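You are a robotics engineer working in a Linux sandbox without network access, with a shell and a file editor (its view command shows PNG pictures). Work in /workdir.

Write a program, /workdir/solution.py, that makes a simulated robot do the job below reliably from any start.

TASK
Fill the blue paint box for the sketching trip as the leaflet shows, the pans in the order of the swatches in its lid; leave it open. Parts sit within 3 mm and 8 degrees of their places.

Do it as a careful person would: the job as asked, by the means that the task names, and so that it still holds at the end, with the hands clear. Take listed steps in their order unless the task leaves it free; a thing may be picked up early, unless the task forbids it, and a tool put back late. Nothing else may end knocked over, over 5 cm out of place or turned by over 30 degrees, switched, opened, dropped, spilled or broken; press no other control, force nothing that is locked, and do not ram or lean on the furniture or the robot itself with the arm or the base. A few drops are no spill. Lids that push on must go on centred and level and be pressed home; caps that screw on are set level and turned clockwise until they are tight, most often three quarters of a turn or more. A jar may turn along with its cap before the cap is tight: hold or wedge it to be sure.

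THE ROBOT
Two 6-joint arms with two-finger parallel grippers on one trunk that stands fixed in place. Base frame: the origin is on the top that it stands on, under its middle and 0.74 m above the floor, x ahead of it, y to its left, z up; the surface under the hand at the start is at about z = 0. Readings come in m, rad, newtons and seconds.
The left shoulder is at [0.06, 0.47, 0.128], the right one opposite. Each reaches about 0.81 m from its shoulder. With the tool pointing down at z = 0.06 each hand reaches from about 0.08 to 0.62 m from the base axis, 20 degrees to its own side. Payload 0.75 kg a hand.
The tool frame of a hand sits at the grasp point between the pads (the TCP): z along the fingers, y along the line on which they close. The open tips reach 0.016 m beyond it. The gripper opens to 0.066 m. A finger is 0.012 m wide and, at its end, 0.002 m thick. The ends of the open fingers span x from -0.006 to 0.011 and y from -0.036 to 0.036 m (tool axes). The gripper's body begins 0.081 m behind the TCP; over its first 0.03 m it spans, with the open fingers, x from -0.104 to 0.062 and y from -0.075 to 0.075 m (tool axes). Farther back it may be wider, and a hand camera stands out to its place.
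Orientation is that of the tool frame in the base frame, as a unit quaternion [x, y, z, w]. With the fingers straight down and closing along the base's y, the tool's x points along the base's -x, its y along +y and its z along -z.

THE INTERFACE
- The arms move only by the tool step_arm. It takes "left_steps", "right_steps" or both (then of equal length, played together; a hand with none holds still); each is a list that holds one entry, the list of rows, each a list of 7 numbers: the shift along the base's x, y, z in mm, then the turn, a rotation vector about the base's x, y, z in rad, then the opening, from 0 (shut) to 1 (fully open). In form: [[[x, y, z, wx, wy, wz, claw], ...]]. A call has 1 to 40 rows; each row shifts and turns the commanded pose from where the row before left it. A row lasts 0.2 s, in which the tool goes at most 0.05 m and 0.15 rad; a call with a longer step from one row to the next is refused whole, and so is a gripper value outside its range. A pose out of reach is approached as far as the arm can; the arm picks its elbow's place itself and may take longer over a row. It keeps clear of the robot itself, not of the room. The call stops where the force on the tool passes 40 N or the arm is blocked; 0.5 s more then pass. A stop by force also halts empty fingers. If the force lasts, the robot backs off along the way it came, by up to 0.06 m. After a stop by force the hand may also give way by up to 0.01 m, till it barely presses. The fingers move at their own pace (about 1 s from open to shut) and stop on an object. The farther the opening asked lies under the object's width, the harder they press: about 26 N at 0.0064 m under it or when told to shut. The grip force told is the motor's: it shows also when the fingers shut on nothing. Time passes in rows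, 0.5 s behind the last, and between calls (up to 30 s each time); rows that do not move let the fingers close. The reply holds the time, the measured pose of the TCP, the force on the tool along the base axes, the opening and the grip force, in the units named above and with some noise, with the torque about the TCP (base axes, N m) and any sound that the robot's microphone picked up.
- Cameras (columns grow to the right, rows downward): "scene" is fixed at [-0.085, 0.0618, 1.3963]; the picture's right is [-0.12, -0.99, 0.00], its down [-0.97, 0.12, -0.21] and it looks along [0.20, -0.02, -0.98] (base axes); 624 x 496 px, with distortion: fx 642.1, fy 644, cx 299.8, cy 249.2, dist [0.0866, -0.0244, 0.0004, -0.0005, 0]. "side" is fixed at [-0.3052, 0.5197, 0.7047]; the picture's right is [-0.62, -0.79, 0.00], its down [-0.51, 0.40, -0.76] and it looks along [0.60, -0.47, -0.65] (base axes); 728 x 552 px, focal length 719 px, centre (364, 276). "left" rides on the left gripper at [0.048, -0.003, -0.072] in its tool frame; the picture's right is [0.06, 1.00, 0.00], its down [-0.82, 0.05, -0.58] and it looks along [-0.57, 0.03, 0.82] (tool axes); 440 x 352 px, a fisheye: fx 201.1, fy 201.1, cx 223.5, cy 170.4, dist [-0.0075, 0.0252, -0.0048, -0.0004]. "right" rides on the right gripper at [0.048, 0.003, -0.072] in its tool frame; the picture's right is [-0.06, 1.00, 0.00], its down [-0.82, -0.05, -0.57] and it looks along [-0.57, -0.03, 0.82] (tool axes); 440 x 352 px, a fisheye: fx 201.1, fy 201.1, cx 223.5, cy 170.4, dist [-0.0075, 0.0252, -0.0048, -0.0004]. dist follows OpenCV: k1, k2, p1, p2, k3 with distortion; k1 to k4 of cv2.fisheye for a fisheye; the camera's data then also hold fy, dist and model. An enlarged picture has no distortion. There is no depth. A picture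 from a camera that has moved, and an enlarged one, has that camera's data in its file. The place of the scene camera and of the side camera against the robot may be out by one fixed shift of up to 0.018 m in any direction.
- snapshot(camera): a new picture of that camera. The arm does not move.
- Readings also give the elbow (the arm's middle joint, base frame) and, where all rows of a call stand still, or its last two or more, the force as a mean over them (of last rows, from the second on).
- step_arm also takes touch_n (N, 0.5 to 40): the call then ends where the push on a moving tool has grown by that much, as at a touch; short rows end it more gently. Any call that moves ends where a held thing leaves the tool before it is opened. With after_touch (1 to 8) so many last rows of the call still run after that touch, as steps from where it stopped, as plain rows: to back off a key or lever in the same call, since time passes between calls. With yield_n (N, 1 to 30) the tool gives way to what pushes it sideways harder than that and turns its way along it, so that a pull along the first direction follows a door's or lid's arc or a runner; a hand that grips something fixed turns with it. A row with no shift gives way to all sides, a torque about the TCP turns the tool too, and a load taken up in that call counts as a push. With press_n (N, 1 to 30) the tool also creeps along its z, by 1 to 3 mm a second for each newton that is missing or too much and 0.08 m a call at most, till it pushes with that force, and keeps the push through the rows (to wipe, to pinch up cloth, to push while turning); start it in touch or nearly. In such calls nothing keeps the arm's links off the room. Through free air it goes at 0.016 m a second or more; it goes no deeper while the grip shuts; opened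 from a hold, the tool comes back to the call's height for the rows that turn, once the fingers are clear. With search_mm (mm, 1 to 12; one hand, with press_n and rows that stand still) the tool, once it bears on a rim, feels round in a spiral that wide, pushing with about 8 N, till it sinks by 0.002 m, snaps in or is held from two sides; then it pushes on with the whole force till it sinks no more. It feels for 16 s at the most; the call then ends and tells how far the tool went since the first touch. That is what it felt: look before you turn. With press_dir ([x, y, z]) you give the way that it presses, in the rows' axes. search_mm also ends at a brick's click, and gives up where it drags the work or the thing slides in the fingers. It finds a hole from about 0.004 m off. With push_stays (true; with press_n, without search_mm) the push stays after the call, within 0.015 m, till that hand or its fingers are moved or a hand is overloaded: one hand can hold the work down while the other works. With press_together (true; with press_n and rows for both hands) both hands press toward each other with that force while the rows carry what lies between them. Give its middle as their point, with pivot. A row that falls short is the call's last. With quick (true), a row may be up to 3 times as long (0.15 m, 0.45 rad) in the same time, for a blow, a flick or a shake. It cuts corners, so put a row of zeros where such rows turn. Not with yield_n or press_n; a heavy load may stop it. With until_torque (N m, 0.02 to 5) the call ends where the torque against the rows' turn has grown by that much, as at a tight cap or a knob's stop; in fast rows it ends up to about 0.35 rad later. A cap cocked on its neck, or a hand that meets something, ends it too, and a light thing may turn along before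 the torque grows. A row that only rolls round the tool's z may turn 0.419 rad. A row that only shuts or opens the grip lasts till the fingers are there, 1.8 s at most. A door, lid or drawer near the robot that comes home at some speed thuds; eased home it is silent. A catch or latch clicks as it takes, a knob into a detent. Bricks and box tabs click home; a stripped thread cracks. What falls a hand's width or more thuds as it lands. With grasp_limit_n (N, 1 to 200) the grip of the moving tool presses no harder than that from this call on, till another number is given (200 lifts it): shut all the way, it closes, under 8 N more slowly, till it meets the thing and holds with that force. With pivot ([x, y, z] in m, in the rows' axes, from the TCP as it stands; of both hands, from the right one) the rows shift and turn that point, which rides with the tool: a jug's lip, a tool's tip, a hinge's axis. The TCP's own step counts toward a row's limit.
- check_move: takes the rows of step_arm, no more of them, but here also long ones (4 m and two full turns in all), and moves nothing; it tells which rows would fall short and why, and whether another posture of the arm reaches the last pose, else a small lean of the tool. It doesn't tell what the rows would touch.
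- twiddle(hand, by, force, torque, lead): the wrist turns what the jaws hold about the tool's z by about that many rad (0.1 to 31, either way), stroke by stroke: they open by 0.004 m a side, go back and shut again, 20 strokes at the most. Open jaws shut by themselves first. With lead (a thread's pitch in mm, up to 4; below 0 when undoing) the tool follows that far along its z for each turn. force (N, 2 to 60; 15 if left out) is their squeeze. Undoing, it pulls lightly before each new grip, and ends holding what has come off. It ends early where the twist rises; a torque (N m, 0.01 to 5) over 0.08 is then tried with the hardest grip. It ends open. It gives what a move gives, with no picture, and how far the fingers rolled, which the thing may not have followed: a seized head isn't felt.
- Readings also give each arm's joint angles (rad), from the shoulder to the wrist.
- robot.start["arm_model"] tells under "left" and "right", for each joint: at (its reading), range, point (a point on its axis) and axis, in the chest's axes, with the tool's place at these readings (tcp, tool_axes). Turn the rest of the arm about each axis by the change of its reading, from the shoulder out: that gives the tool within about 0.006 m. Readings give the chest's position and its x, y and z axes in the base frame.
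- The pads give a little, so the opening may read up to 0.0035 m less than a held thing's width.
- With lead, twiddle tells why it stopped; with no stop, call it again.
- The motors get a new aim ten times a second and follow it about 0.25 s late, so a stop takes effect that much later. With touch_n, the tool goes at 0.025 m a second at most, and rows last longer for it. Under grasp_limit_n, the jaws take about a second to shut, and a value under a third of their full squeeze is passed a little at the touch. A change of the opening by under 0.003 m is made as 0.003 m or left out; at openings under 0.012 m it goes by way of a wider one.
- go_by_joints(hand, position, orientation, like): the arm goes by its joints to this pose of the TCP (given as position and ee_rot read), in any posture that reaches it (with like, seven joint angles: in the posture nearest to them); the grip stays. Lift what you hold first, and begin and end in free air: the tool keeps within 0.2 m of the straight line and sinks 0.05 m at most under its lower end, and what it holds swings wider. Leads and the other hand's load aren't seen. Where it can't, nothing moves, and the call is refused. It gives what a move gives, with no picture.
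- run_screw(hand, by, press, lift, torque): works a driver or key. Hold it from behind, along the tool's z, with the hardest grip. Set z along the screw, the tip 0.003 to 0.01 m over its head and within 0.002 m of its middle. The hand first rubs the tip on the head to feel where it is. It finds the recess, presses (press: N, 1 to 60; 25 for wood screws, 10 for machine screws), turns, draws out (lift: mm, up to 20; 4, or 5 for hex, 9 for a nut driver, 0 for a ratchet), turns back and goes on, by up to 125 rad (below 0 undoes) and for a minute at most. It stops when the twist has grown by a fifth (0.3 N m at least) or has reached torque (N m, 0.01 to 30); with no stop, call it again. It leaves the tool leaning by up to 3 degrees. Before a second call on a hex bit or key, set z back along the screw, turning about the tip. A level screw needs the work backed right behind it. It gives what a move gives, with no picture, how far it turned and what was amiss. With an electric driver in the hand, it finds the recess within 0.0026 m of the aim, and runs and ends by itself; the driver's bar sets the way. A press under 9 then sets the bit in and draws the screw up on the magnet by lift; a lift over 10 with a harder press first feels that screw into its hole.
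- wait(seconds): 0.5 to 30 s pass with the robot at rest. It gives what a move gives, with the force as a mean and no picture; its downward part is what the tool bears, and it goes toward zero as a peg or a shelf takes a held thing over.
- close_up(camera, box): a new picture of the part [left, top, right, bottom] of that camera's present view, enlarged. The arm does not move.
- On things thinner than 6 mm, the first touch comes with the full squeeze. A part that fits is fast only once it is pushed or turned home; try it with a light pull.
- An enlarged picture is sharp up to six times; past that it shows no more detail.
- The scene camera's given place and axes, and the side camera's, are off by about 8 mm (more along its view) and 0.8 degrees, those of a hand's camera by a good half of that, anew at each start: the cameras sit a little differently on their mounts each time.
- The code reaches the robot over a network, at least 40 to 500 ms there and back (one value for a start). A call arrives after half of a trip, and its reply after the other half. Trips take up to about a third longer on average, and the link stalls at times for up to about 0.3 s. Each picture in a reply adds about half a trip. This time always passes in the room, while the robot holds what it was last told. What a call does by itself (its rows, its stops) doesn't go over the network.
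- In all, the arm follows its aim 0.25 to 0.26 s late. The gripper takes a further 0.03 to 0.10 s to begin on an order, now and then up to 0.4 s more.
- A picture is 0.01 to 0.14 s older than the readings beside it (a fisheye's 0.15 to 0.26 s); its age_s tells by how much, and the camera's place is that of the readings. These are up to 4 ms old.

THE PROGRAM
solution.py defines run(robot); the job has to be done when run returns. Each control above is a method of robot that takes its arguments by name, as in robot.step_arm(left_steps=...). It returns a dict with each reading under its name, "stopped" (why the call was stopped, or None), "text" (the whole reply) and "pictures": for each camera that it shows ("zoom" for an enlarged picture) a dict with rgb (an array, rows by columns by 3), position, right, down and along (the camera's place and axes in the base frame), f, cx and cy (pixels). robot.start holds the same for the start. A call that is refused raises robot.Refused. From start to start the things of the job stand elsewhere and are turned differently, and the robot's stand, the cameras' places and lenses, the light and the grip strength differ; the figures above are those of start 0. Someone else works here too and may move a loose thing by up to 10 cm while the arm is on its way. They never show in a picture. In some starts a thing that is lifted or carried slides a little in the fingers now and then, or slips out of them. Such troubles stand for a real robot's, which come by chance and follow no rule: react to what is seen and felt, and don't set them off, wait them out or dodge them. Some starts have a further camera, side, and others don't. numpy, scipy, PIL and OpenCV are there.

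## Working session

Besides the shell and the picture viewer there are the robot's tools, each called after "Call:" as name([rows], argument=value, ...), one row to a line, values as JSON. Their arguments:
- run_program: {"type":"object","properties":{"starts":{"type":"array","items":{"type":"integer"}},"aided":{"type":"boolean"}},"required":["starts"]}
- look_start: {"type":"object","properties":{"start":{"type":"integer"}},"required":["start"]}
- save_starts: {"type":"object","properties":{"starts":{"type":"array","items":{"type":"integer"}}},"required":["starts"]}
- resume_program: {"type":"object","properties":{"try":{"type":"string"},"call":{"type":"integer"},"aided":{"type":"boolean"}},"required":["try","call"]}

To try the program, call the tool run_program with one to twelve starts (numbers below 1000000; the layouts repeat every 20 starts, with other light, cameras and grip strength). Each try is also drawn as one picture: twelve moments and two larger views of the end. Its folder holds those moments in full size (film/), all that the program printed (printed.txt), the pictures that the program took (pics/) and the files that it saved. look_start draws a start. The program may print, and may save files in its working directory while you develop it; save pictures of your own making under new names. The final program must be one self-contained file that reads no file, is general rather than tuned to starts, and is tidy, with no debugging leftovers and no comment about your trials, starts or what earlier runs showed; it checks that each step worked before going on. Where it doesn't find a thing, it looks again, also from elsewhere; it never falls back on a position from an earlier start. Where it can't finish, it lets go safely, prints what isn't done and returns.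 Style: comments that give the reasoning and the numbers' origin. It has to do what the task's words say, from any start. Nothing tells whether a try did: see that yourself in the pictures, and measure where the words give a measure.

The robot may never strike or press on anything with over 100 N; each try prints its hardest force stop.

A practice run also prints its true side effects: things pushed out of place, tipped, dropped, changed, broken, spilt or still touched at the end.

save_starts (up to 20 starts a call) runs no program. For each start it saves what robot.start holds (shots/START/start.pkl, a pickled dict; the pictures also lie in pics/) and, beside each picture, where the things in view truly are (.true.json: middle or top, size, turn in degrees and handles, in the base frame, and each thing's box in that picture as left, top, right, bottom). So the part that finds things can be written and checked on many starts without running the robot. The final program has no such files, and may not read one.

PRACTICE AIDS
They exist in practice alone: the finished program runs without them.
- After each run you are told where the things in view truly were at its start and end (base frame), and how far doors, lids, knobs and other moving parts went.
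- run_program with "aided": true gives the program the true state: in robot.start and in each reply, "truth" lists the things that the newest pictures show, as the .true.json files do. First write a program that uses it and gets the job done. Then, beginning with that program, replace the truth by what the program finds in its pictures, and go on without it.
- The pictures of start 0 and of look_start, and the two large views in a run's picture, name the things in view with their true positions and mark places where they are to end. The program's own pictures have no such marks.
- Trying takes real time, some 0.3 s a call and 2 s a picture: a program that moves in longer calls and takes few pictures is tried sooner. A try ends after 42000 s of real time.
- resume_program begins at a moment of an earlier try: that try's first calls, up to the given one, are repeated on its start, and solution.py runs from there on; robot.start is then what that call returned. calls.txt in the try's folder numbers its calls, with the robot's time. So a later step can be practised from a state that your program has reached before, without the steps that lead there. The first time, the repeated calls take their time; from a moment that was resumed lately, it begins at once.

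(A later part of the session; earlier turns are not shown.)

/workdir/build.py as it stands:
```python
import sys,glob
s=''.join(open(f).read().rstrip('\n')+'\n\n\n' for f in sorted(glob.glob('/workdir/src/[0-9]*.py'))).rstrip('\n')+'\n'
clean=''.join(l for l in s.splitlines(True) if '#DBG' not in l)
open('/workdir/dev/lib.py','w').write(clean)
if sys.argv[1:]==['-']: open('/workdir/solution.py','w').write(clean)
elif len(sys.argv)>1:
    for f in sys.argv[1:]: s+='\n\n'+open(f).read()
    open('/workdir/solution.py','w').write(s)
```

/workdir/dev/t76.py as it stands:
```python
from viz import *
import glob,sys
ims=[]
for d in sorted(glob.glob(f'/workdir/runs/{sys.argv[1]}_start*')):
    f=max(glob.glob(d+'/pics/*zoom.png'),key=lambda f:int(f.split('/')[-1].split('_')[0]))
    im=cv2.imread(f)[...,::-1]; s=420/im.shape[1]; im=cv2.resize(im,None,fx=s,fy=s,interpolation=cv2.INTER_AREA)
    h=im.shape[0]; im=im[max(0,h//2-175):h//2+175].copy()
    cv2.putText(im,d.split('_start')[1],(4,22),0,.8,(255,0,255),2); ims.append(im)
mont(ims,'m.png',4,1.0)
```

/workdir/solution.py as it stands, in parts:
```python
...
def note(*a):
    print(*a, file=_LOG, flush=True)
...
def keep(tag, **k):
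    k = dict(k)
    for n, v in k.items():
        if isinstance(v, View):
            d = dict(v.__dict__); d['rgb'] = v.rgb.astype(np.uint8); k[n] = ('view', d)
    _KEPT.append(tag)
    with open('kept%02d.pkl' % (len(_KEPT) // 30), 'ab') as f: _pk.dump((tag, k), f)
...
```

Call:
run_program(starts=[210,214,65,53], aided=true)

```text
start 210: the program ran to its end; ended at 950 s after 641 calls; force stops 0; side effects: none; picture: runs/039_start210/film.png
truly, at the start (base frame, m): blue paint box middle [0.312, -0.056, 0.008], turned -91.0 degrees; large yellow paint pan middle [0.304, 0.175, 0.006], turned -159.0 degrees; large orange paint pan middle [0.203, 0.382, 0.006], turned 59.0 degrees; large red paint pan middle [0.408, 0.214, 0.006], turned 75.0 degrees; large pink paint pan middle [0.141, -0.077, 0.006], turned 24.0 degrees; large purple paint pan middle [0.165, 0.044, 0.006], turned -125.0 degrees; large blue paint pan middle [0.412, 0.158, 0.006], turned 110.0 degrees; large teal paint pan middle [0.227, 0.095, 0.006], turned -110.0 degrees; large green paint pan middle [0.303, 0.228, 0.006], turned -133.0 degrees; large beige paint pan middle [0.234, 0.21, 0.006], turned 70.0 degrees; large brown paint pan middle [0.356, 0.319, 0.006], turned -113.0 degrees; large grey paint pan middle [0.267, 0.324, 0.006], turned -162.0 degrees; large black paint pan middle [0.145, 0.215, 0.006], turned -94.0 degrees; little water cup middle [0.275, -0.426, 0.011], turned -108.0 degrees; little water cup middle [0.185, -0.143, 0.011], turned 91.0 degrees; blotting block middle [0.402, -0.229, 0.01], turned 133.0 degrees
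truly, at the end (base frame, m): blue paint box middle [0.314, -0.059, 0.008], turned -92.0 degrees; large yellow paint pan middle [0.367, 0.029, 0.018], turned 88.0 degrees; large orange paint pan middle [0.366, 0.005, 0.018], turned -92.0 degrees; large red paint pan middle [0.365, -0.019, 0.018], turned 88.0 degrees; large pink paint pan middle [0.365, -0.043, 0.018], turned -90.0 degrees; large purple paint pan middle [0.364, -0.067, 0.018], turned 89.0 degrees; large blue paint pan middle [0.363, -0.09, 0.018], turned -92.0 degrees; large teal paint pan middle [0.319, 0.031, 0.018], turned 88.0 degrees; large green paint pan middle [0.319, 0.007, 0.018], turned 88.0 degrees; large beige paint pan middle [0.318, -0.017, 0.018], turned 88.0 degrees; large brown paint pan middle [0.317, -0.041, 0.018], turned -92.0 degrees; large grey paint pan middle [0.316, -0.065, 0.018], turned -92.0 degrees; large black paint pan middle [0.315, -0.089, 0.018], turned 88.0 degrees; little water cup middle [0.359, -0.141, 0.017], turned 162.0 degrees; little water cup middle [0.316, -0.14, 0.017], turned 59.0 degrees; blotting block middle [0.265, -0.111, 0.018], turned -92.0 degrees
paint pan 4: it isn't where it was seen
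The paint box is filled.

start 214: the program ran to its end; ended at 909 s after 611 calls; force stops 0; side effects: none; picture: runs/039_start214/film.png
truly, at the start (base frame, m): blue paint box middle [0.213, -0.006, 0.008], turned -88.0 degrees; large yellow paint pan middle [0.194, 0.384, 0.006], turned 51.0 degrees; large orange paint pan middle [0.084, 0.01, 0.006], turned -12.0 degrees; large red paint pan middle [0.34, 0.123, 0.006], turned -99.0 degrees; large pink paint pan middle [0.37, 0.195, 0.006], turned 34.0 degrees; large purple paint pan middle [0.199, 0.236, 0.006], turned -12.0 degrees; large blue paint pan middle [0.221, 0.155, 0.006], turned 153.0 degrees; large teal paint pan middle [0.072, 0.092, 0.006], turned -122.0 degrees; large green paint pan middle [0.323, 0.255, 0.006], turned -175.0 degrees; large beige paint pan middle [0.319, 0.206, 0.006], turned -121.0 degrees; large brown paint pan middle [0.064, 0.274, 0.006], turned -1.0 degrees; large grey paint pan middle [0.401, 0.382, 0.006], turned 151.0 degrees; large black paint pan middle [0.164, 0.313, 0.006], turned 157.0 degrees; little water cup middle [-0.03, -0.2, 0.011], turned -71.0 degrees; little water cup middle [0.346, -0.238, 0.011], turned -71.0 degrees; blotting block middle [-0.016, -0.106, 0.01], turned 43.0 degrees
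truly, at the end (base frame, m): blue paint box middle [0.213, 0.001, 0.008], turned -88.0 degrees; large yellow paint pan middle [0.26, 0.093, 0.018], turned -88.0 degrees; large orange paint pan middle [0.26, 0.069, 0.018], turned -88.0 degrees; large red paint pan middle [0.261, 0.045, 0.018], turned -88.0 degrees; large pink paint pan middle [0.262, 0.021, 0.018], turned -88.0 degrees; large purple paint pan middle [0.263, -0.003, 0.018], turned 92.0 degrees; large blue paint pan middle [0.264, -0.026, 0.018], turned -88.0 degrees; large teal paint pan middle [0.211, 0.091, 0.018], turned 92.0 degrees; large green paint pan middle [0.212, 0.067, 0.018], turned 92.0 degrees; large beige paint pan middle [0.213, 0.043, 0.018], turned 92.0 degrees; large brown paint pan middle [0.214, 0.02, 0.018], turned 92.0 degrees; large grey paint pan middle [0.215, -0.004, 0.018], turned 92.0 degrees; large black paint pan middle [0.216, -0.028, 0.018], turned 92.0 degrees; little water cup middle [0.22, -0.078, 0.017], turned -99.0 degrees; little water cup middle [0.264, -0.076, 0.017], turned -161.0 degrees; blotting block middle [0.167, -0.054, 0.018], turned -88.0 degrees
The paint box is filled.

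start 65: the program ran to its end; ended at 898 s after 617 calls; force stops 0; side effects: none; picture: runs/039_start65/film.png
truly, at the start (base frame, m): blue paint box middle [0.26, 0.01, 0.008], turned -90.0 degrees; large yellow paint pan middle [0.102, 0.286, 0.006], turned 145.0 degrees; large orange paint pan middle [0.245, 0.227, 0.006], turned -74.0 degrees; large red paint pan middle [0.299, 0.389, 0.006], turned 37.0 degrees; large pink paint pan middle [0.359, 0.205, 0.006], turned 141.0 degrees; large purple paint pan middle [0.143, -0.025, 0.006], turned -12.0 degrees; large blue paint pan middle [0.06, 0.067, 0.006], turned 6.0 degrees; large teal paint pan middle [0.223, 0.36, 0.006], turned 5.0 degrees; large green paint pan middle [0.297, 0.26, 0.006], turned 167.0 degrees; large beige paint pan middle [0.456, 0.167, 0.006], turned -21.0 degrees; large brown paint pan middle [0.214, 0.311, 0.006], turned -159.0 degrees; large grey paint pan middle [0.268, 0.174, 0.006], turned 158.0 degrees; large black paint pan middle [0.108, 0.083, 0.006], turned 140.0 degrees; little water cup middle [0.289, -0.345, 0.011], turned 0.0 degrees; little water cup middle [0.108, -0.102, 0.011], turned 95.0 degrees; blotting block middle [0.341, -0.147, 0.01], turned -102.0 degrees
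truly, at the end (base frame, m): blue paint box middle [0.261, 0.012, 0.008], turned -90.0 degrees; large yellow paint pan middle [0.311, 0.102, 0.018], turned -90.0 degrees; large orange paint pan middle [0.311, 0.078, 0.018], turned 90.0 degrees; large red paint pan middle [0.311, 0.053, 0.018], turned -90.0 degrees; large pink paint pan middle [0.311, 0.03, 0.018], turned -90.0 degrees; large purple paint pan middle [0.311, 0.005, 0.018], turned 90.0 degrees; large blue paint pan middle [0.311, -0.019, 0.018], turned 90.0 degrees; large teal paint pan middle [0.263, 0.101, 0.018], turned -90.0 degrees; large green paint pan middle [0.263, 0.078, 0.018], turned -90.0 degrees; large beige paint pan middle [0.263, 0.053, 0.018], turned 90.0 degrees; large brown paint pan middle [0.263, 0.03, 0.018], turned 90.0 degrees; large grey paint pan middle [0.263, 0.006, 0.018], turned -91.0 degrees; large black paint pan middle [0.263, -0.018, 0.018], turned -90.0 degrees; little water cup middle [0.308, -0.068, 0.017], turned -97.0 degrees; little water cup middle [0.264, -0.069, 0.017], turned 66.0 degrees; blotting block middle [0.213, -0.042, 0.018], turned -90.0 degrees
The paint box is filled.

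start 53: the program ran to its end; ended at 1039 s after 609 calls; force stops 0; side effects: none; picture: runs/039_start53/film.png
truly, at the start (base frame, m): blue paint box middle [0.183, -0.033, 0.008], turned -103.0 degrees; large yellow paint pan middle [0.139, 0.27, 0.006], turned -106.0 degrees; large orange paint pan middle [0.172, 0.153, 0.006], turned -130.0 degrees; large red paint pan middle [0.359, 0.095, 0.006], turned 140.0 degrees; large pink paint pan middle [0.314, 0.277, 0.006], turned 20.0 degrees; large purple paint pan middle [0.361, 0.366, 0.006], turned 66.0 degrees; large blue paint pan middle [0.061, 0.304, 0.006], turned 158.0 degrees; large teal paint pan middle [0.106, 0.173, 0.006], turned 164.0 degrees; large green paint pan middle [0.276, 0.38, 0.006], turned -41.0 degrees; large beige paint pan middle [0.258, 0.249, 0.006], turned 99.0 degrees; large brown paint pan middle [0.042, 0.248, 0.006], turned -69.0 degrees; large grey paint pan middle [0.366, 0.175, 0.006], turned -101.0 degrees; large black paint pan middle [0.246, 0.135, 0.006], turned 7.0 degrees; little water cup middle [0.027, -0.21, 0.011], turned -7.0 degrees; little water cup middle [0.009, -0.285, 0.011], turned 127.0 degrees; blotting block middle [0.264, -0.356, 0.01], turned 110.0 degrees
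truly, at the end (base frame, m): blue paint box middle [0.183, -0.032, 0.008], turned -103.0 degrees; large yellow paint pan middle [0.252, 0.045, 0.018], turned 77.0 degrees; large orange paint pan middle [0.246, 0.021, 0.018], turned 77.0 degrees; large red paint pan middle [0.241, -0.002, 0.018], turned -103.0 degrees; large pink paint pan middle [0.236, -0.026, 0.018], turned -103.0 degrees; large purple paint pan middle [0.231, -0.049, 0.018], turned -103.0 degrees; large blue paint pan middle [0.225, -0.073, 0.018], turned -103.0 degrees; large teal paint pan middle [0.205, 0.055, 0.018], turned -103.0 degrees; large green paint pan middle [0.2, 0.032, 0.018], turned 77.0 degrees; large beige paint pan middle [0.195, 0.008, 0.018], turned -103.0 degrees; large brown paint pan middle [0.189, -0.015, 0.018], turned 77.0 degrees; large grey paint pan middle [0.184, -0.038, 0.018], turned 77.0 degrees; large black paint pan middle [0.178, -0.062, 0.018], turned -103.0 degrees; little water cup middle [0.168, -0.11, 0.017], turned -58.0 degrees; little water cup middle [0.212, -0.12, 0.017], turned 25.0 degrees; blotting block middle [0.124, -0.074, 0.018], turned 77.0 degrees
The paint box is filled.
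```

```bash
cd /workdir && python3 build.py - && cp -r src dev/src_040 && md5sum solution.py && awk 'length>120' solution.py | wc -l; grep -c "DBG\|note(\|keep(" solution.py
```

```text
6ffc13b22d2726a53b9d9ba0fa50b854  solution.py
0
0
```

Call:
run_program(starts=[221,222,223,224,225,226,227,228,229,230,231,232])

```text
start 221: the program ran to its end; ended at 846 s after 578 calls; force stops 0; side effects: none; picture: runs/040_start221/film.png
truly, at the start (base frame, m): blue paint box middle [0.26, 0.01, 0.008], turned -90.0 degrees; large yellow paint pan middle [0.327, 0.333, 0.006], turned -136.0 degrees; large orange paint pan middle [0.25, 0.341, 0.006], turned 18.0 degrees; large red paint pan middle [0.229, 0.405, 0.006], turned 113.0 degrees; large pink paint pan middle [0.318, 0.193, 0.006], turned -74.0 degrees; large purple paint pan middle [0.107, 0.153, 0.006], turned 1.0 degrees; large blue paint pan middle [0.176, 0.376, 0.006], turned -157.0 degrees; large teal paint pan middle [0.273, 0.259, 0.006], turned 37.0 degrees; large green paint pan middle [0.124, 0.054, 0.006], turned 149.0 degrees; large beige paint pan middle [0.409, 0.16, 0.006], turned -15.0 degrees; large brown paint pan middle [0.434, 0.223, 0.006], turned -83.0 degrees; large grey paint pan middle [0.451, 0.303, 0.006], turned -38.0 degrees; large black paint pan middle [0.171, 0.17, 0.006], turned 59.0 degrees; little water cup middle [0.254, -0.298, 0.011], turned 44.0 degrees; little water cup middle [0.339, -0.258, 0.011], turned -120.0 degrees; blotting block middle [0.043, -0.227, 0.01], turned -108.0 degrees
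truly, at the end (base frame, m): blue paint box middle [0.259, 0.009, 0.008], turned -90.0 degrees; large yellow paint pan middle [0.309, 0.099, 0.018], turned 90.0 degrees; large orange paint pan middle [0.309, 0.075, 0.018], turned -90.0 degrees; large red paint pan middle [0.309, 0.051, 0.018], turned -90.0 degrees; large pink paint pan middle [0.309, 0.027, 0.018], turned 90.0 degrees; large purple paint pan middle [0.309, 0.003, 0.018], turned -90.0 degrees; large blue paint pan middle [0.309, -0.021, 0.018], turned -90.0 degrees; large teal paint pan middle [0.261, 0.099, 0.018], turned -90.0 degrees; large green paint pan middle [0.261, 0.075, 0.018], turned 90.0 degrees; large beige paint pan middle [0.261, 0.051, 0.018], turned 90.0 degrees; large brown paint pan middle [0.262, 0.027, 0.018], turned 90.0 degrees; large grey paint pan middle [0.262, 0.002, 0.018], turned -90.0 degrees; large black paint pan middle [0.261, -0.021, 0.018], turned -89.0 degrees; little water cup middle [0.309, -0.072, 0.017], turned -46.0 degrees; little water cup middle [0.264, -0.071, 0.017], turned -149.0 degrees; blotting block middle [0.212, -0.046, 0.018], turned -90.0 degrees
The paint box is filled.

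start 222: the program ran to its end; ended at 870 s after 620 calls; force stops 0; side effects: none; picture: runs/040_start222/film.png
truly, at the start (base frame, m): blue paint box middle [0.319, -0.024, 0.008], turned -90.0 degrees; large yellow paint pan middle [0.274, 0.19, 0.006], turned 109.0 degrees; large orange paint pan middle [0.183, 0.025, 0.006], turned 116.0 degrees; large red paint pan middle [0.206, 0.106, 0.006], turned 75.0 degrees; large pink paint pan middle [0.354, 0.26, 0.006], turned 119.0 degrees; large purple paint pan middle [0.468, 0.181, 0.006], turned -90.0 degrees; large blue paint pan middle [0.509, 0.292, 0.006], turned 70.0 degrees; large teal paint pan middle [0.422, 0.127, 0.006], turned -6.0 degrees; large green paint pan middle [0.061, 0.227, 0.006], turned 82.0 degrees; large beige paint pan middle [0.346, 0.169, 0.006], turned -173.0 degrees; large brown paint pan middle [0.147, 0.208, 0.006], turned 180.0 degrees; large grey paint pan middle [0.394, 0.327, 0.006], turned 100.0 degrees; large black paint pan middle [0.268, 0.129, 0.006], turned 167.0 degrees; little water cup middle [0.412, -0.415, 0.011], turned -87.0 degrees; little water cup middle [0.414, -0.183, 0.011], turned -97.0 degrees; blotting block middle [0.111, -0.056, 0.01], turned -169.0 degrees
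truly, at the end (base frame, m): blue paint box middle [0.319, -0.023, 0.008], turned -90.0 degrees; large yellow paint pan middle [0.369, 0.067, 0.018], turned -90.0 degrees; large orange paint pan middle [0.369, 0.043, 0.018], turned -90.0 degrees; large red paint pan middle [0.369, 0.019, 0.018], turned -90.0 degrees; large pink paint pan middle [0.369, -0.005, 0.018], turned 90.0 degrees; large purple paint pan middle [0.369, -0.029, 0.018], turned -90.0 degrees; large blue paint pan middle [0.369, -0.053, 0.018], turned 90.0 degrees; large teal paint pan middle [0.321, 0.067, 0.018], turned 90.0 degrees; large green paint pan middle [0.321, 0.043, 0.018], turned -90.0 degrees; large beige paint pan middle [0.321, 0.018, 0.018], turned 90.0 degrees; large brown paint pan middle [0.321, -0.005, 0.018], turned 90.0 degrees; large grey paint pan middle [0.321, -0.029, 0.018], turned 90.0 degrees; large black paint pan middle [0.321, -0.054, 0.018], turned 90.0 degrees; little water cup middle [0.368, -0.104, 0.017], turned -176.0 degrees; little water cup middle [0.324, -0.104, 0.017], turned -127.0 degrees; blotting block middle [0.272, -0.078, 0.018], turned -90.0 degrees
The paint box is filled.

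start 223: the program ran to its end; ended at 934 s after 596 calls; force stops 0; side effects: none; picture: runs/040_start223/film.png
truly, at the start (base frame, m): blue paint box middle [0.31, 0.042, 0.008], turned -89.0 degrees; large yellow paint pan middle [0.248, -0.123, 0.006], turned 30.0 degrees; large orange paint pan middle [0.307, 0.362, 0.006], turned 64.0 degrees; large red paint pan middle [0.235, 0.225, 0.006], turned -135.0 degrees; large pink paint pan middle [0.292, 0.434, 0.006], turned -178.0 degrees; large purple paint pan middle [0.389, 0.214, 0.006], turned -55.0 degrees; large blue paint pan middle [0.456, 0.207, 0.006], turned -22.0 degrees; large teal paint pan middle [0.422, 0.295, 0.006], turned 85.0 degrees; large green paint pan middle [0.491, 0.366, 0.006], turned 63.0 degrees; large beige paint pan middle [0.362, 0.505, 0.006], turned 48.0 degrees; large brown paint pan middle [0.399, 0.454, 0.006], turned -141.0 degrees; large grey paint pan middle [0.303, 0.308, 0.006], turned -28.0 degrees; large black paint pan middle [0.192, 0.075, 0.006], turned -155.0 degrees; little water cup middle [0.087, -0.122, 0.011], turned -71.0 degrees; little water cup middle [0.11, -0.001, 0.011], turned 38.0 degrees; blotting block middle [0.411, -0.115, 0.01], turned -69.0 degrees
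truly, at the end (base frame, m): blue paint box middle [0.31, 0.043, 0.008], turned -89.0 degrees; large yellow paint pan middle [0.359, 0.134, 0.018], turned -89.0 degrees; large orange paint pan middle [0.359, 0.11, 0.018], turned -89.0 degrees; large red paint pan middle [0.36, 0.085, 0.018], turned 91.0 degrees; large pink paint pan middle [0.36, 0.062, 0.018], turned 91.0 degrees; large purple paint pan middle [0.361, 0.037, 0.018], turned 91.0 degrees; large blue paint pan middle [0.361, 0.014, 0.018], turned 91.0 degrees; large teal paint pan middle [0.311, 0.133, 0.018], turned -89.0 degrees; large green paint pan middle [0.311, 0.109, 0.018], turned -89.0 degrees; large beige paint pan middle [0.312, 0.085, 0.018], turned -89.0 degrees; large brown paint pan middle [0.312, 0.061, 0.018], turned 91.0 degrees; large grey paint pan middle [0.313, 0.037, 0.018], turned 91.0 degrees; large black paint pan middle [0.313, 0.013, 0.018], turned 91.0 degrees; little water cup middle [0.36, -0.036, 0.017], turned -163.0 degrees; little water cup middle [0.316, -0.037, 0.017], turned -168.0 degrees; blotting block middle [0.264, -0.013, 0.018], turned 91.0 degrees
The paint box is filled.

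start 224: the program ran to its end; ended at 983 s after 630 calls; force stops 0; side effects: none; picture: runs/040_start224/film.png
truly, at the start (base frame, m): blue paint box middle [0.31, -0.04, 0.008], turned -90.0 degrees; large yellow paint pan middle [0.391, 0.127, 0.006], turned 63.0 degrees; large orange paint pan middle [0.494, 0.149, 0.006], turned -106.0 degrees; large red paint pan middle [0.083, 0.111, 0.006], turned 67.0 degrees; large pink paint pan middle [0.551, 0.215, 0.006], turned 155.0 degrees; large purple paint pan middle [0.375, 0.412, 0.006], turned -124.0 degrees; large blue paint pan middle [0.426, 0.235, 0.006], turned 114.0 degrees; large teal paint pan middle [0.126, 0.329, 0.006], turned -126.0 degrees; large green paint pan middle [0.366, 0.216, 0.006], turned -144.0 degrees; large beige paint pan middle [0.302, 0.22, 0.006], turned -140.0 degrees; large brown paint pan middle [0.272, 0.318, 0.006], turned 54.0 degrees; large grey paint pan middle [0.173, 0.042, 0.006], turned 170.0 degrees; large black paint pan middle [0.323, 0.31, 0.006], turned -159.0 degrees; little water cup middle [0.461, -0.209, 0.011], turned -51.0 degrees; little water cup middle [0.09, -0.074, 0.011], turned -86.0 degrees; blotting block middle [0.359, -0.38, 0.01], turned -40.0 degrees
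truly, at the end (base frame, m): blue paint box middle [0.31, -0.039, 0.008], turned -90.0 degrees; large yellow paint pan middle [0.359, 0.052, 0.018], turned -90.0 degrees; large orange paint pan middle [0.359, 0.028, 0.018], turned 90.0 degrees; large red paint pan middle [0.36, 0.003, 0.018], turned 90.0 degrees; large pink paint pan middle [0.359, -0.02, 0.018], turned 89.0 degrees; large purple paint pan middle [0.359, -0.044, 0.018], turned -90.0 degrees; large blue paint pan middle [0.36, -0.068, 0.018], turned 90.0 degrees; large teal paint pan middle [0.311, 0.052, 0.018], turned 90.0 degrees; large green paint pan middle [0.312, 0.028, 0.018], turned 90.0 degrees; large beige paint pan middle [0.311, 0.004, 0.018], turned 90.0 degrees; large brown paint pan middle [0.312, -0.021, 0.018], turned 90.0 degrees; large grey paint pan middle [0.312, -0.045, 0.018], turned -89.0 degrees; large black paint pan middle [0.312, -0.068, 0.018], turned -90.0 degrees; little water cup middle [0.358, -0.119, 0.017], turned -141.0 degrees; little water cup middle [0.313, -0.119, 0.017], turned -87.0 degrees; blotting block middle [0.262, -0.093, 0.018], turned 90.0 degrees
paint pan 4: it isn't where it was seen
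paint pan 4: it isn't where it was seen
The paint box is filled.

start 225: the program ran to its end; ended at 960 s after 580 calls; force stops 0; side effects: none; picture: runs/040_start225/film.png
truly, at the start (base frame, m): blue paint box middle [0.26, 0.01, 0.008], turned -90.0 degrees; large yellow paint pan middle [0.102, 0.286, 0.006], turned 145.0 degrees; large orange paint pan middle [0.245, 0.227, 0.006], turned -74.0 degrees; large red paint pan middle [0.299, 0.389, 0.006], turned 37.0 degrees; large pink paint pan middle [0.359, 0.205, 0.006], turned 141.0 degrees; large purple paint pan middle [0.143, -0.025, 0.006], turned -12.0 degrees; large blue paint pan middle [0.06, 0.067, 0.006], turned 6.0 degrees; large teal paint pan middle [0.223, 0.36, 0.006], turned 5.0 degrees; large green paint pan middle [0.297, 0.26, 0.006], turned 167.0 degrees; large beige paint pan middle [0.456, 0.167, 0.006], turned -21.0 degrees; large brown paint pan middle [0.214, 0.311, 0.006], turned -159.0 degrees; large grey paint pan middle [0.268, 0.174, 0.006], turned 158.0 degrees; large black paint pan middle [0.108, 0.083, 0.006], turned 140.0 degrees; little water cup middle [0.289, -0.345, 0.011], turned 0.0 degrees; little water cup middle [0.108, -0.102, 0.011], turned 95.0 degrees; blotting block middle [0.341, -0.147, 0.01], turned -102.0 degrees
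truly, at the end (base frame, m): blue paint box middle [0.259, 0.01, 0.008], turned -90.0 degrees; large yellow paint pan middle [0.309, 0.1, 0.018], turned -90.0 degrees; large orange paint pan middle [0.31, 0.076, 0.018], turned 90.0 degrees; large red paint pan middle [0.31, 0.052, 0.018], turned -90.0 degrees; large pink paint pan middle [0.309, 0.028, 0.018], turned 90.0 degrees; large purple paint pan middle [0.31, 0.004, 0.018], turned 90.0 degrees; large blue paint pan middle [0.309, -0.02, 0.018], turned 90.0 degrees; large teal paint pan middle [0.261, 0.1, 0.018], turned -90.0 degrees; large green paint pan middle [0.262, 0.076, 0.018], turned -90.0 degrees; large beige paint pan middle [0.262, 0.052, 0.018], turned 90.0 degrees; large brown paint pan middle [0.262, 0.028, 0.018], turned 90.0 degrees; large grey paint pan middle [0.262, 0.004, 0.018], turned -90.0 degrees; large black paint pan middle [0.262, -0.02, 0.018], turned -90.0 degrees; little water cup middle [0.308, -0.07, 0.017], turned -90.0 degrees; little water cup middle [0.264, -0.07, 0.017], turned 65.0 degrees; blotting block middle [0.212, -0.045, 0.018], turned -90.0 degrees
The paint box is filled.

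start 226: the program ran to its end; ended at 956 s after 587 calls; force stops 0; side effects: none; picture: runs/040_start226/film.png
truly, at the start (base frame, m): blue paint box middle [0.279, -0.047, 0.008], turned -88.0 degrees; large yellow paint pan middle [0.382, 0.244, 0.006], turned 118.0 degrees; large orange paint pan middle [0.148, 0.174, 0.006], turned -10.0 degrees; large red paint pan middle [0.435, 0.14, 0.006], turned -77.0 degrees; large pink paint pan middle [0.366, 0.131, 0.006], turned 46.0 degrees; large purple paint pan middle [0.137, 0.241, 0.006], turned -148.0 degrees; large blue paint pan middle [0.197, 0.105, 0.006], turned -27.0 degrees; large teal paint pan middle [0.144, 0.297, 0.006], turned -35.0 degrees; large green paint pan middle [0.257, 0.364, 0.006], turned -51.0 degrees; large beige paint pan middle [0.485, 0.176, 0.006], turned 66.0 degrees; large brown paint pan middle [0.315, 0.207, 0.006], turned 52.0 degrees; large grey paint pan middle [0.252, 0.163, 0.006], turned -33.0 degrees; large black paint pan middle [0.313, 0.291, 0.006], turned 90.0 degrees; little water cup middle [0.21, -0.329, 0.011], turned 94.0 degrees; little water cup middle [0.128, -0.34, 0.011], turned 81.0 degrees; blotting block middle [0.102, -0.173, 0.01], turned -3.0 degrees
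truly, at the end (base frame, m): blue paint box middle [0.278, -0.049, 0.008], turned -87.0 degrees; large yellow paint pan middle [0.323, 0.043, 0.018], turned -87.0 degrees; large orange paint pan middle [0.325, 0.019, 0.018], turned 93.0 degrees; large red paint pan middle [0.326, -0.005, 0.018], turned 93.0 degrees; large pink paint pan middle [0.327, -0.028, 0.018], turned 93.0 degrees; large purple paint pan middle [0.329, -0.053, 0.018], turned -87.0 degrees; large blue paint pan middle [0.33, -0.076, 0.018], turned 93.0 degrees; large teal paint pan middle [0.276, 0.04, 0.018], turned -87.0 degrees; large green paint pan middle [0.277, 0.016, 0.018], turned -87.0 degrees; large beige paint pan middle [0.278, -0.007, 0.018], turned -87.0 degrees; large brown paint pan middle [0.28, -0.032, 0.018], turned -87.0 degrees; large grey paint pan middle [0.281, -0.055, 0.018], turned 93.0 degrees; large black paint pan middle [0.282, -0.079, 0.018], turned -87.0 degrees; little water cup middle [0.331, -0.127, 0.017], turned 8.0 degrees; little water cup middle [0.286, -0.128, 0.017], turned 20.0 degrees; blotting block middle [0.233, -0.106, 0.018], turned 93.0 degrees
The paint box is filled.

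start 227: the program ran to its end; ended at 943 s after 612 calls; force stops 0; side effects: none; picture: runs/040_start227/film.png
truly, at the start (base frame, m): blue paint box middle [0.31, -0.04, 0.008], turned -90.0 degrees; large yellow paint pan middle [0.339, 0.208, 0.006], turned -136.0 degrees; large orange paint pan middle [0.486, 0.237, 0.006], turned 42.0 degrees; large red paint pan middle [0.564, 0.262, 0.006], turned 14.0 degrees; large pink paint pan middle [0.335, 0.131, 0.006], turned -154.0 degrees; large purple paint pan middle [0.439, 0.113, 0.006], turned -43.0 degrees; large blue paint pan middle [0.445, 0.172, 0.006], turned -23.0 degrees; large teal paint pan middle [0.458, 0.302, 0.006], turned -101.0 degrees; large green paint pan middle [0.29, 0.26, 0.006], turned -132.0 degrees; large beige paint pan middle [0.136, 0.032, 0.006], turned 3.0 degrees; large brown paint pan middle [0.172, -0.038, 0.006], turned -108.0 degrees; large grey paint pan middle [0.226, 0.257, 0.006], turned -153.0 degrees; large black paint pan middle [0.398, 0.366, 0.006], turned 101.0 degrees; little water cup middle [0.247, -0.281, 0.011], turned 17.0 degrees; little water cup middle [0.48, -0.227, 0.011], turned 113.0 degrees; blotting block middle [0.516, -0.349, 0.01], turned -48.0 degrees
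truly, at the end (base frame, m): blue paint box middle [0.309, -0.04, 0.008], turned -91.0 degrees; large yellow paint pan middle [0.361, 0.049, 0.018], turned 89.0 degrees; large orange paint pan middle [0.36, 0.025, 0.018], turned -91.0 degrees; large red paint pan middle [0.36, 0.001, 0.018], turned -91.0 degrees; large pink paint pan middle [0.36, -0.023, 0.018], turned -91.0 degrees; large purple paint pan middle [0.359, -0.047, 0.018], turned -91.0 degrees; large blue paint pan middle [0.359, -0.071, 0.018], turned -91.0 degrees; large teal paint pan middle [0.313, 0.05, 0.018], turned 89.0 degrees; large green paint pan middle [0.312, 0.026, 0.018], turned 89.0 degrees; large beige paint pan middle [0.312, 0.002, 0.018], turned 89.0 degrees; large brown paint pan middle [0.312, -0.022, 0.018], turned -91.0 degrees; large grey paint pan middle [0.311, -0.046, 0.018], turned -91.0 degrees; large black paint pan middle [0.31, -0.07, 0.018], turned 89.0 degrees; little water cup middle [0.312, -0.119, 0.017], turned -15.0 degrees; little water cup middle [0.356, -0.12, 0.017], turned 23.0 degrees; blotting block middle [0.26, -0.093, 0.018], turned 89.0 degrees
The paint box is filled.

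start 228: the program ran to its end; ended at 853 s after 599 calls; force stops 0; side effects: none; picture: runs/040_start228/film.png
truly, at the start (base frame, m): blue paint box middle [0.26, -0.04, 0.008], turned -90.0 degrees; large yellow paint pan middle [0.141, 0.069, 0.006], turned -178.0 degrees; large orange paint pan middle [0.098, 0.283, 0.006], turned -74.0 degrees; large red paint pan middle [0.149, 0.271, 0.006], turned -105.0 degrees; large pink paint pan middle [0.279, 0.22, 0.006], turned -3.0 degrees; large purple paint pan middle [0.244, 0.281, 0.006], turned -84.0 degrees; large blue paint pan middle [0.45, 0.224, 0.006], turned 161.0 degrees; large teal paint pan middle [0.289, 0.142, 0.006], turned 95.0 degrees; large green paint pan middle [0.219, 0.224, 0.006], turned 150.0 degrees; large beige paint pan middle [0.092, 0.002, 0.006], turned -55.0 degrees; large brown paint pan middle [0.426, 0.109, 0.006], turned -57.0 degrees; large grey paint pan middle [0.372, 0.113, 0.006], turned 147.0 degrees; large black paint pan middle [0.397, 0.272, 0.006], turned 134.0 degrees; little water cup middle [0.057, -0.31, 0.011], turned 173.0 degrees; little water cup middle [0.405, -0.358, 0.011], turned 118.0 degrees; blotting block middle [0.448, -0.455, 0.01], turned -171.0 degrees
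truly, at the end (base frame, m): blue paint box middle [0.26, -0.04, 0.008], turned -90.0 degrees; large yellow paint pan middle [0.31, 0.05, 0.018], turned 90.0 degrees; large orange paint pan middle [0.309, 0.026, 0.018], turned 90.0 degrees; large red paint pan middle [0.31, 0.002, 0.018], turned 90.0 degrees; large pink paint pan middle [0.31, -0.022, 0.018], turned -89.0 degrees; large purple paint pan middle [0.31, -0.046, 0.018], turned -90.0 degrees; large blue paint pan middle [0.31, -0.069, 0.018], turned 90.0 degrees; large teal paint pan middle [0.262, 0.05, 0.018], turned -90.0 degrees; large green paint pan middle [0.262, 0.026, 0.018], turned -90.0 degrees; large beige paint pan middle [0.262, 0.002, 0.018], turned 91.0 degrees; large brown paint pan middle [0.262, -0.023, 0.018], turned -90.0 degrees; large grey paint pan middle [0.262, -0.046, 0.018], turned -90.0 degrees; large black paint pan middle [0.262, -0.07, 0.018], turned 90.0 degrees; little water cup middle [0.308, -0.12, 0.017], turned 83.0 degrees; little water cup middle [0.265, -0.12, 0.017], turned 88.0 degrees; blotting block middle [0.213, -0.094, 0.018], turned 90.0 degrees
The paint box is filled.

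start 229: the program ran to its end; ended at 950 s after 610 calls; force stops 0; side effects: none; picture: runs/040_start229/film.png
truly, at the start (base frame, m): blue paint box middle [0.31, -0.04, 0.008], turned -90.0 degrees; large yellow paint pan middle [0.32, 0.141, 0.006], turned 61.0 degrees; large orange paint pan middle [0.165, 0.013, 0.006], turned 158.0 degrees; large red paint pan middle [0.568, 0.246, 0.006], turned -63.0 degrees; large pink paint pan middle [0.326, 0.424, 0.006], turned -56.0 degrees; large purple paint pan middle [0.436, 0.151, 0.006], turned 77.0 degrees; large blue paint pan middle [0.497, 0.163, 0.006], turned -128.0 degrees; large teal paint pan middle [0.093, 0.103, 0.006], turned 104.0 degrees; large green paint pan middle [0.312, 0.345, 0.006], turned 136.0 degrees; large beige paint pan middle [0.302, 0.209, 0.006], turned -104.0 degrees; large brown paint pan middle [0.254, 0.175, 0.006], turned -15.0 degrees; large grey paint pan middle [0.159, 0.1, 0.006], turned 132.0 degrees; large black paint pan middle [0.294, 0.282, 0.006], turned 74.0 degrees; little water cup middle [0.113, -0.27, 0.011], turned 76.0 degrees; little water cup middle [0.146, -0.203, 0.011], turned 106.0 degrees; blotting block middle [0.368, -0.358, 0.01], turned 13.0 degrees
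truly, at the end (base frame, m): blue paint box middle [0.309, -0.037, 0.008], turned -91.0 degrees; large yellow paint pan middle [0.36, 0.052, 0.018], turned -91.0 degrees; large orange paint pan middle [0.36, 0.028, 0.018], turned -91.0 degrees; large red paint pan middle [0.36, 0.004, 0.018], turned -91.0 degrees; large pink paint pan middle [0.359, -0.02, 0.018], turned -91.0 degrees; large purple paint pan middle [0.359, -0.044, 0.018], turned 89.0 degrees; large blue paint pan middle [0.359, -0.068, 0.018], turned 89.0 degrees; large teal paint pan middle [0.312, 0.053, 0.018], turned -91.0 degrees; large green paint pan middle [0.312, 0.028, 0.018], turned -91.0 degrees; large beige paint pan middle [0.312, 0.004, 0.018], turned 89.0 degrees; large brown paint pan middle [0.311, -0.019, 0.018], turned 89.0 degrees; large grey paint pan middle [0.311, -0.043, 0.018], turned 89.0 degrees; large black paint pan middle [0.31, -0.067, 0.018], turned 89.0 degrees; little water cup middle [0.356, -0.118, 0.017], turned -15.0 degrees; little water cup middle [0.311, -0.117, 0.017], turned 75.0 degrees; blotting block middle [0.261, -0.091, 0.018], turned -91.0 degrees
paint pan 9: it isn't where it was seen
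The paint box is filled.

start 230: the program ran to its end; ended at 868 s after 594 calls; force stops 0; side effects: none; picture: runs/040_start230/film.png
truly, at the start (base frame, m): blue paint box middle [0.312, -0.056, 0.008], turned -91.0 degrees; large yellow paint pan middle [0.304, 0.175, 0.006], turned -159.0 degrees; large orange paint pan middle [0.203, 0.382, 0.006], turned 59.0 degrees; large red paint pan middle [0.408, 0.214, 0.006], turned 75.0 degrees; large pink paint pan middle [0.141, -0.077, 0.006], turned 24.0 degrees; large purple paint pan middle [0.165, 0.044, 0.006], turned -125.0 degrees; large blue paint pan middle [0.412, 0.158, 0.006], turned 110.0 degrees; large teal paint pan middle [0.227, 0.095, 0.006], turned -110.0 degrees; large green paint pan middle [0.303, 0.228, 0.006], turned -133.0 degrees; large beige paint pan middle [0.234, 0.21, 0.006], turned 70.0 degrees; large brown paint pan middle [0.356, 0.319, 0.006], turned -113.0 degrees; large grey paint pan middle [0.267, 0.324, 0.006], turned -162.0 degrees; large black paint pan middle [0.145, 0.215, 0.006], turned -94.0 degrees; little water cup middle [0.275, -0.426, 0.011], turned -108.0 degrees; little water cup middle [0.185, -0.143, 0.011], turned 91.0 degrees; blotting block middle [0.402, -0.229, 0.01], turned 133.0 degrees
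truly, at the end (base frame, m): blue paint box middle [0.311, -0.056, 0.008], turned -91.0 degrees; large yellow paint pan middle [0.362, 0.033, 0.018], turned 89.0 degrees; large orange paint pan middle [0.362, 0.009, 0.018], turned -91.0 degrees; large red paint pan middle [0.362, -0.014, 0.018], turned 89.0 degrees; large pink paint pan middle [0.361, -0.039, 0.018], turned -91.0 degrees; large purple paint pan middle [0.361, -0.063, 0.018], turned 90.0 degrees; large blue paint pan middle [0.361, -0.087, 0.018], turned -91.0 degrees; large teal paint pan middle [0.314, 0.034, 0.018], turned 89.0 degrees; large green paint pan middle [0.314, 0.01, 0.018], turned 89.0 degrees; large beige paint pan middle [0.314, -0.014, 0.018], turned -91.0 degrees; large brown paint pan middle [0.313, -0.038, 0.018], turned -91.0 degrees; large grey paint pan middle [0.313, -0.062, 0.018], turned -91.0 degrees; large black paint pan middle [0.313, -0.086, 0.018], turned 89.0 degrees; little water cup middle [0.313, -0.137, 0.017], turned -138.0 degrees; little water cup middle [0.357, -0.137, 0.017], turned 1.0 degrees; blotting block middle [0.262, -0.11, 0.018], turned -91.0 degrees
The paint box is filled.

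start 231: the program ran to its end; ended at 1023 s after 608 calls; force stops 0; side effects: none; picture: runs/040_start231/film.png
truly, at the start (base frame, m): blue paint box middle [0.31, 0.06, 0.008], turned -90.0 degrees; large yellow paint pan middle [0.253, 0.333, 0.006], turned 174.0 degrees; large orange paint pan middle [0.333, 0.248, 0.006], turned 103.0 degrees; large red paint pan middle [0.475, 0.259, 0.006], turned -93.0 degrees; large pink paint pan middle [0.25, 0.283, 0.006], turned -49.0 degrees; large purple paint pan middle [0.181, 0.156, 0.006], turned 65.0 degrees; large blue paint pan middle [0.333, 0.375, 0.006], turned -27.0 degrees; large teal paint pan middle [0.128, 0.202, 0.006], turned 111.0 degrees; large green paint pan middle [0.468, 0.38, 0.006], turned -25.0 degrees; large beige paint pan middle [0.249, 0.215, 0.006], turned 179.0 degrees; large brown paint pan middle [0.473, 0.187, 0.006], turned 159.0 degrees; large grey paint pan middle [0.4, 0.249, 0.006], turned 81.0 degrees; large black paint pan middle [0.426, 0.206, 0.006], turned -7.0 degrees; little water cup middle [0.506, -0.221, 0.011], turned 91.0 degrees; little water cup middle [0.251, -0.272, 0.011], turned 5.0 degrees; blotting block middle [0.227, -0.096, 0.01], turned 98.0 degrees
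truly, at the end (base frame, m): blue paint box middle [0.309, 0.063, 0.008], turned -90.0 degrees; large yellow paint pan middle [0.358, 0.153, 0.018], turned -90.0 degrees; large orange paint pan middle [0.358, 0.129, 0.018], turned -90.0 degrees; large red paint pan middle [0.359, 0.105, 0.018], turned 90.0 degrees; large pink paint pan middle [0.359, 0.081, 0.018], turned 90.0 degrees; large purple paint pan middle [0.358, 0.057, 0.018], turned -90.0 degrees; large blue paint pan middle [0.359, 0.033, 0.018], turned 90.0 degrees; large teal paint pan middle [0.31, 0.153, 0.018], turned -90.0 degrees; large green paint pan middle [0.311, 0.129, 0.018], turned 90.0 degrees; large beige paint pan middle [0.31, 0.105, 0.018], turned 90.0 degrees; large brown paint pan middle [0.311, 0.081, 0.018], turned -90.0 degrees; large grey paint pan middle [0.311, 0.057, 0.018], turned -90.0 degrees; large black paint pan middle [0.311, 0.033, 0.018], turned 90.0 degrees; little water cup middle [0.357, -0.017, 0.017], turned 1.0 degrees; little water cup middle [0.314, -0.018, 0.017], turned -25.0 degrees; blotting block middle [0.26, 0.009, 0.018], turned 90.0 degrees
The paint box is filled.

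start 232: the program ran to its end; ended at 1037 s after 602 calls; force stops 0; side effects: none; picture: runs/040_start232/film.png
truly, at the start (base frame, m): blue paint box middle [0.31, 0.06, 0.008], turned -90.0 degrees; large yellow paint pan middle [0.183, 0.091, 0.006], turned -149.0 degrees; large orange paint pan middle [0.368, 0.392, 0.006], turned 34.0 degrees; large red paint pan middle [0.222, 0.223, 0.006], turned 73.0 degrees; large pink paint pan middle [0.371, 0.281, 0.006], turned -9.0 degrees; large purple paint pan middle [0.324, 0.317, 0.006], turned -9.0 degrees; large blue paint pan middle [0.234, 0.285, 0.006], turned -166.0 degrees; large teal paint pan middle [0.147, 0.304, 0.006], turned 6.0 degrees; large green paint pan middle [0.313, 0.377, 0.006], turned 167.0 degrees; large beige paint pan middle [0.189, 0.031, 0.006], turned 16.0 degrees; large brown paint pan middle [0.184, 0.395, 0.006], turned -122.0 degrees; large grey paint pan middle [0.449, 0.431, 0.006], turned 59.0 degrees; large black paint pan middle [0.418, 0.205, 0.006], turned -68.0 degrees; little water cup middle [0.174, -0.221, 0.011], turned -42.0 degrees; little water cup middle [0.349, -0.264, 0.011], turned 94.0 degrees; blotting block middle [0.449, -0.144, 0.01], turned 57.0 degrees
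truly, at the end (base frame, m): blue paint box middle [0.308, 0.064, 0.008], turned -89.0 degrees; large yellow paint pan middle [0.356, 0.154, 0.018], turned 91.0 degrees; large orange paint pan middle [0.356, 0.13, 0.018], turned -89.0 degrees; large red paint pan middle [0.356, 0.106, 0.018], turned -89.0 degrees; large pink paint pan middle [0.357, 0.083, 0.018], turned 91.0 degrees; large purple paint pan middle [0.358, 0.059, 0.018], turned 91.0 degrees; large blue paint pan middle [0.359, 0.034, 0.018], turned 91.0 degrees; large teal paint pan middle [0.308, 0.154, 0.018], turned -89.0 degrees; large green paint pan middle [0.308, 0.129, 0.018], turned -89.0 degrees; large beige paint pan middle [0.309, 0.105, 0.018], turned -89.0 degrees; large brown paint pan middle [0.309, 0.082, 0.018], turned 91.0 degrees; large grey paint pan middle [0.31, 0.058, 0.018], turned -89.0 degrees; large black paint pan middle [0.311, 0.034, 0.018], turned 91.0 degrees; little water cup middle [0.314, -0.016, 0.017], turned -72.0 degrees; little water cup middle [0.358, -0.015, 0.017], turned 8.0 degrees; blotting block middle [0.262, 0.008, 0.018], turned -89.0 degrees
The paint box is filled.
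```

```bash
cd /workdir/dev && r=$(ls ../runs | grep start221 | tail -1 | cut -d_ -f1); python3 t76.py $r; cp m.png end_$r.png; echo $r
```

```text
040
```

View /workdir/dev/end_040.png

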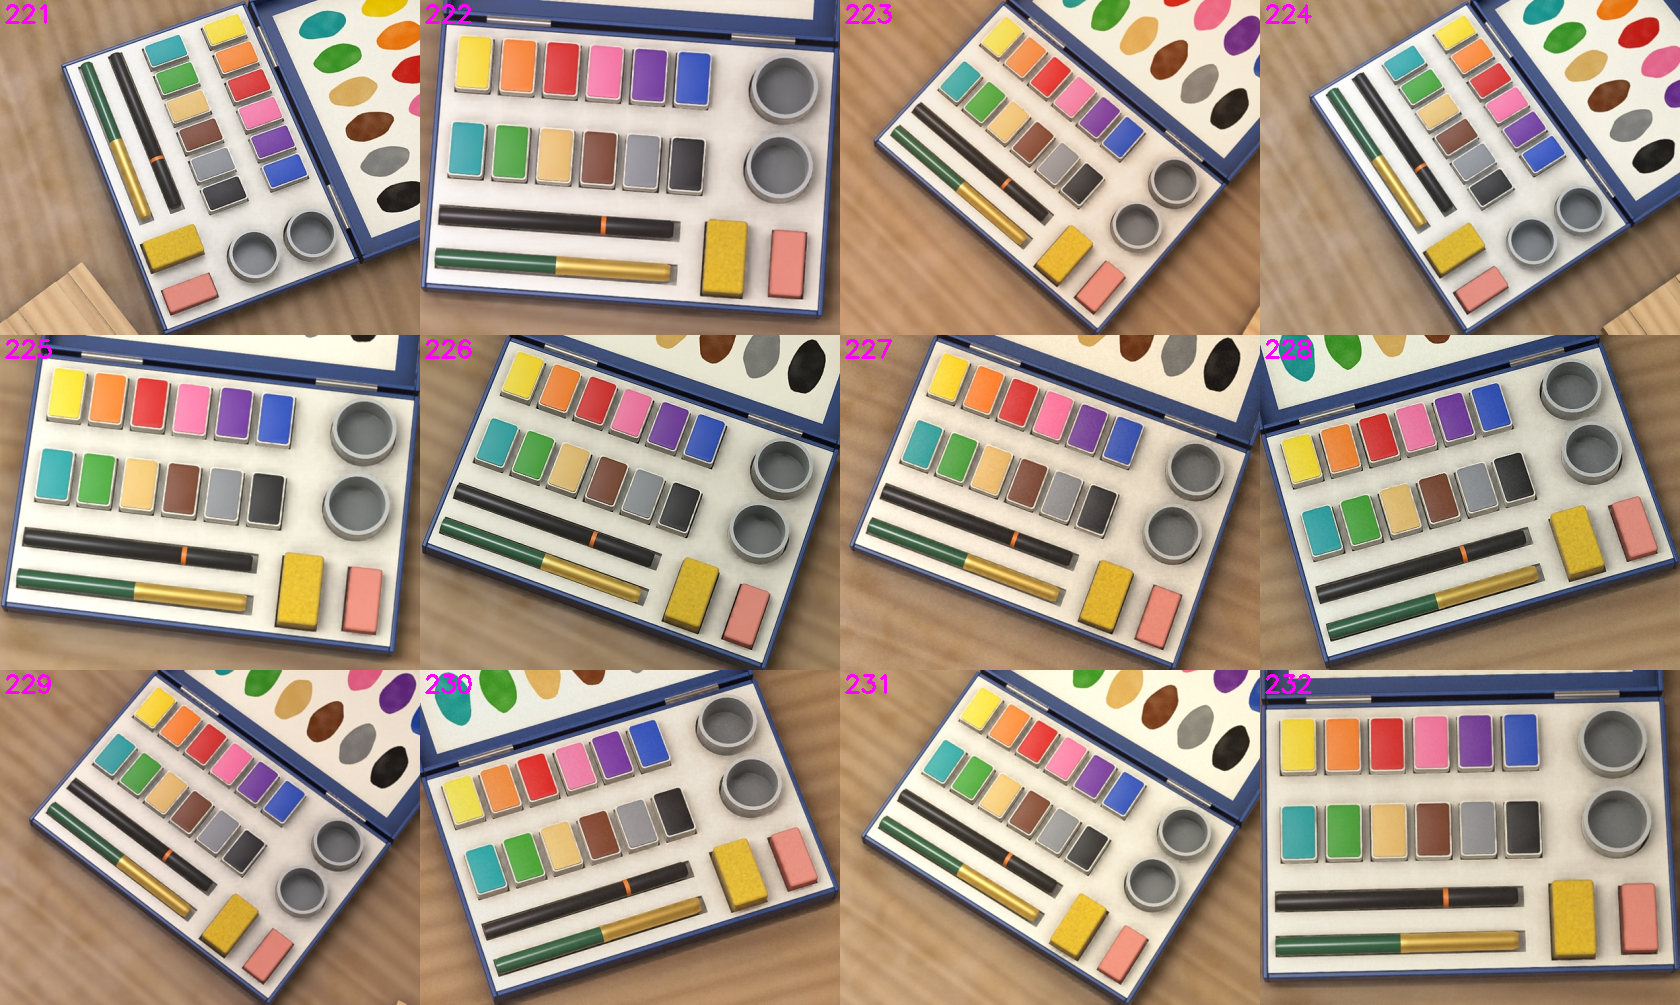

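```bash
cd /workdir && md5sum solution.py && wc solution.py && cat dev/t76.py && ls
```

```text
6ffc13b22d2726a53b9d9ba0fa50b854  solution.py
 1947 12254 93533 solution.py
from viz import *
import glob,sys
ims=[]
for d in sorted(glob.glob(f'/workdir/runs/{sys.argv[1]}_start*')):
    f=max(glob.glob(d+'/pics/*zoom.png'),key=lambda f:int(f.split('/')[-1].split('_')[0]))
    im=cv2.imread(f)[...,::-1]; s=420/im.shape[1]; im=cv2.resize(im,None,fx=s,fy=s,interpolation=cv2.INTER_AREA)
    h=im.shape[0]; im=im[max(0,h//2-175):h//2+175].copy()
    cv2.putText(im,d.split('_start')[1],(4,22),0,.8,(255,0,255),2); ims.append(im)
mont(ims,'m.png',4,1.0)
build.py
dev
pics
runs
shots
solution.py
src
start0
```

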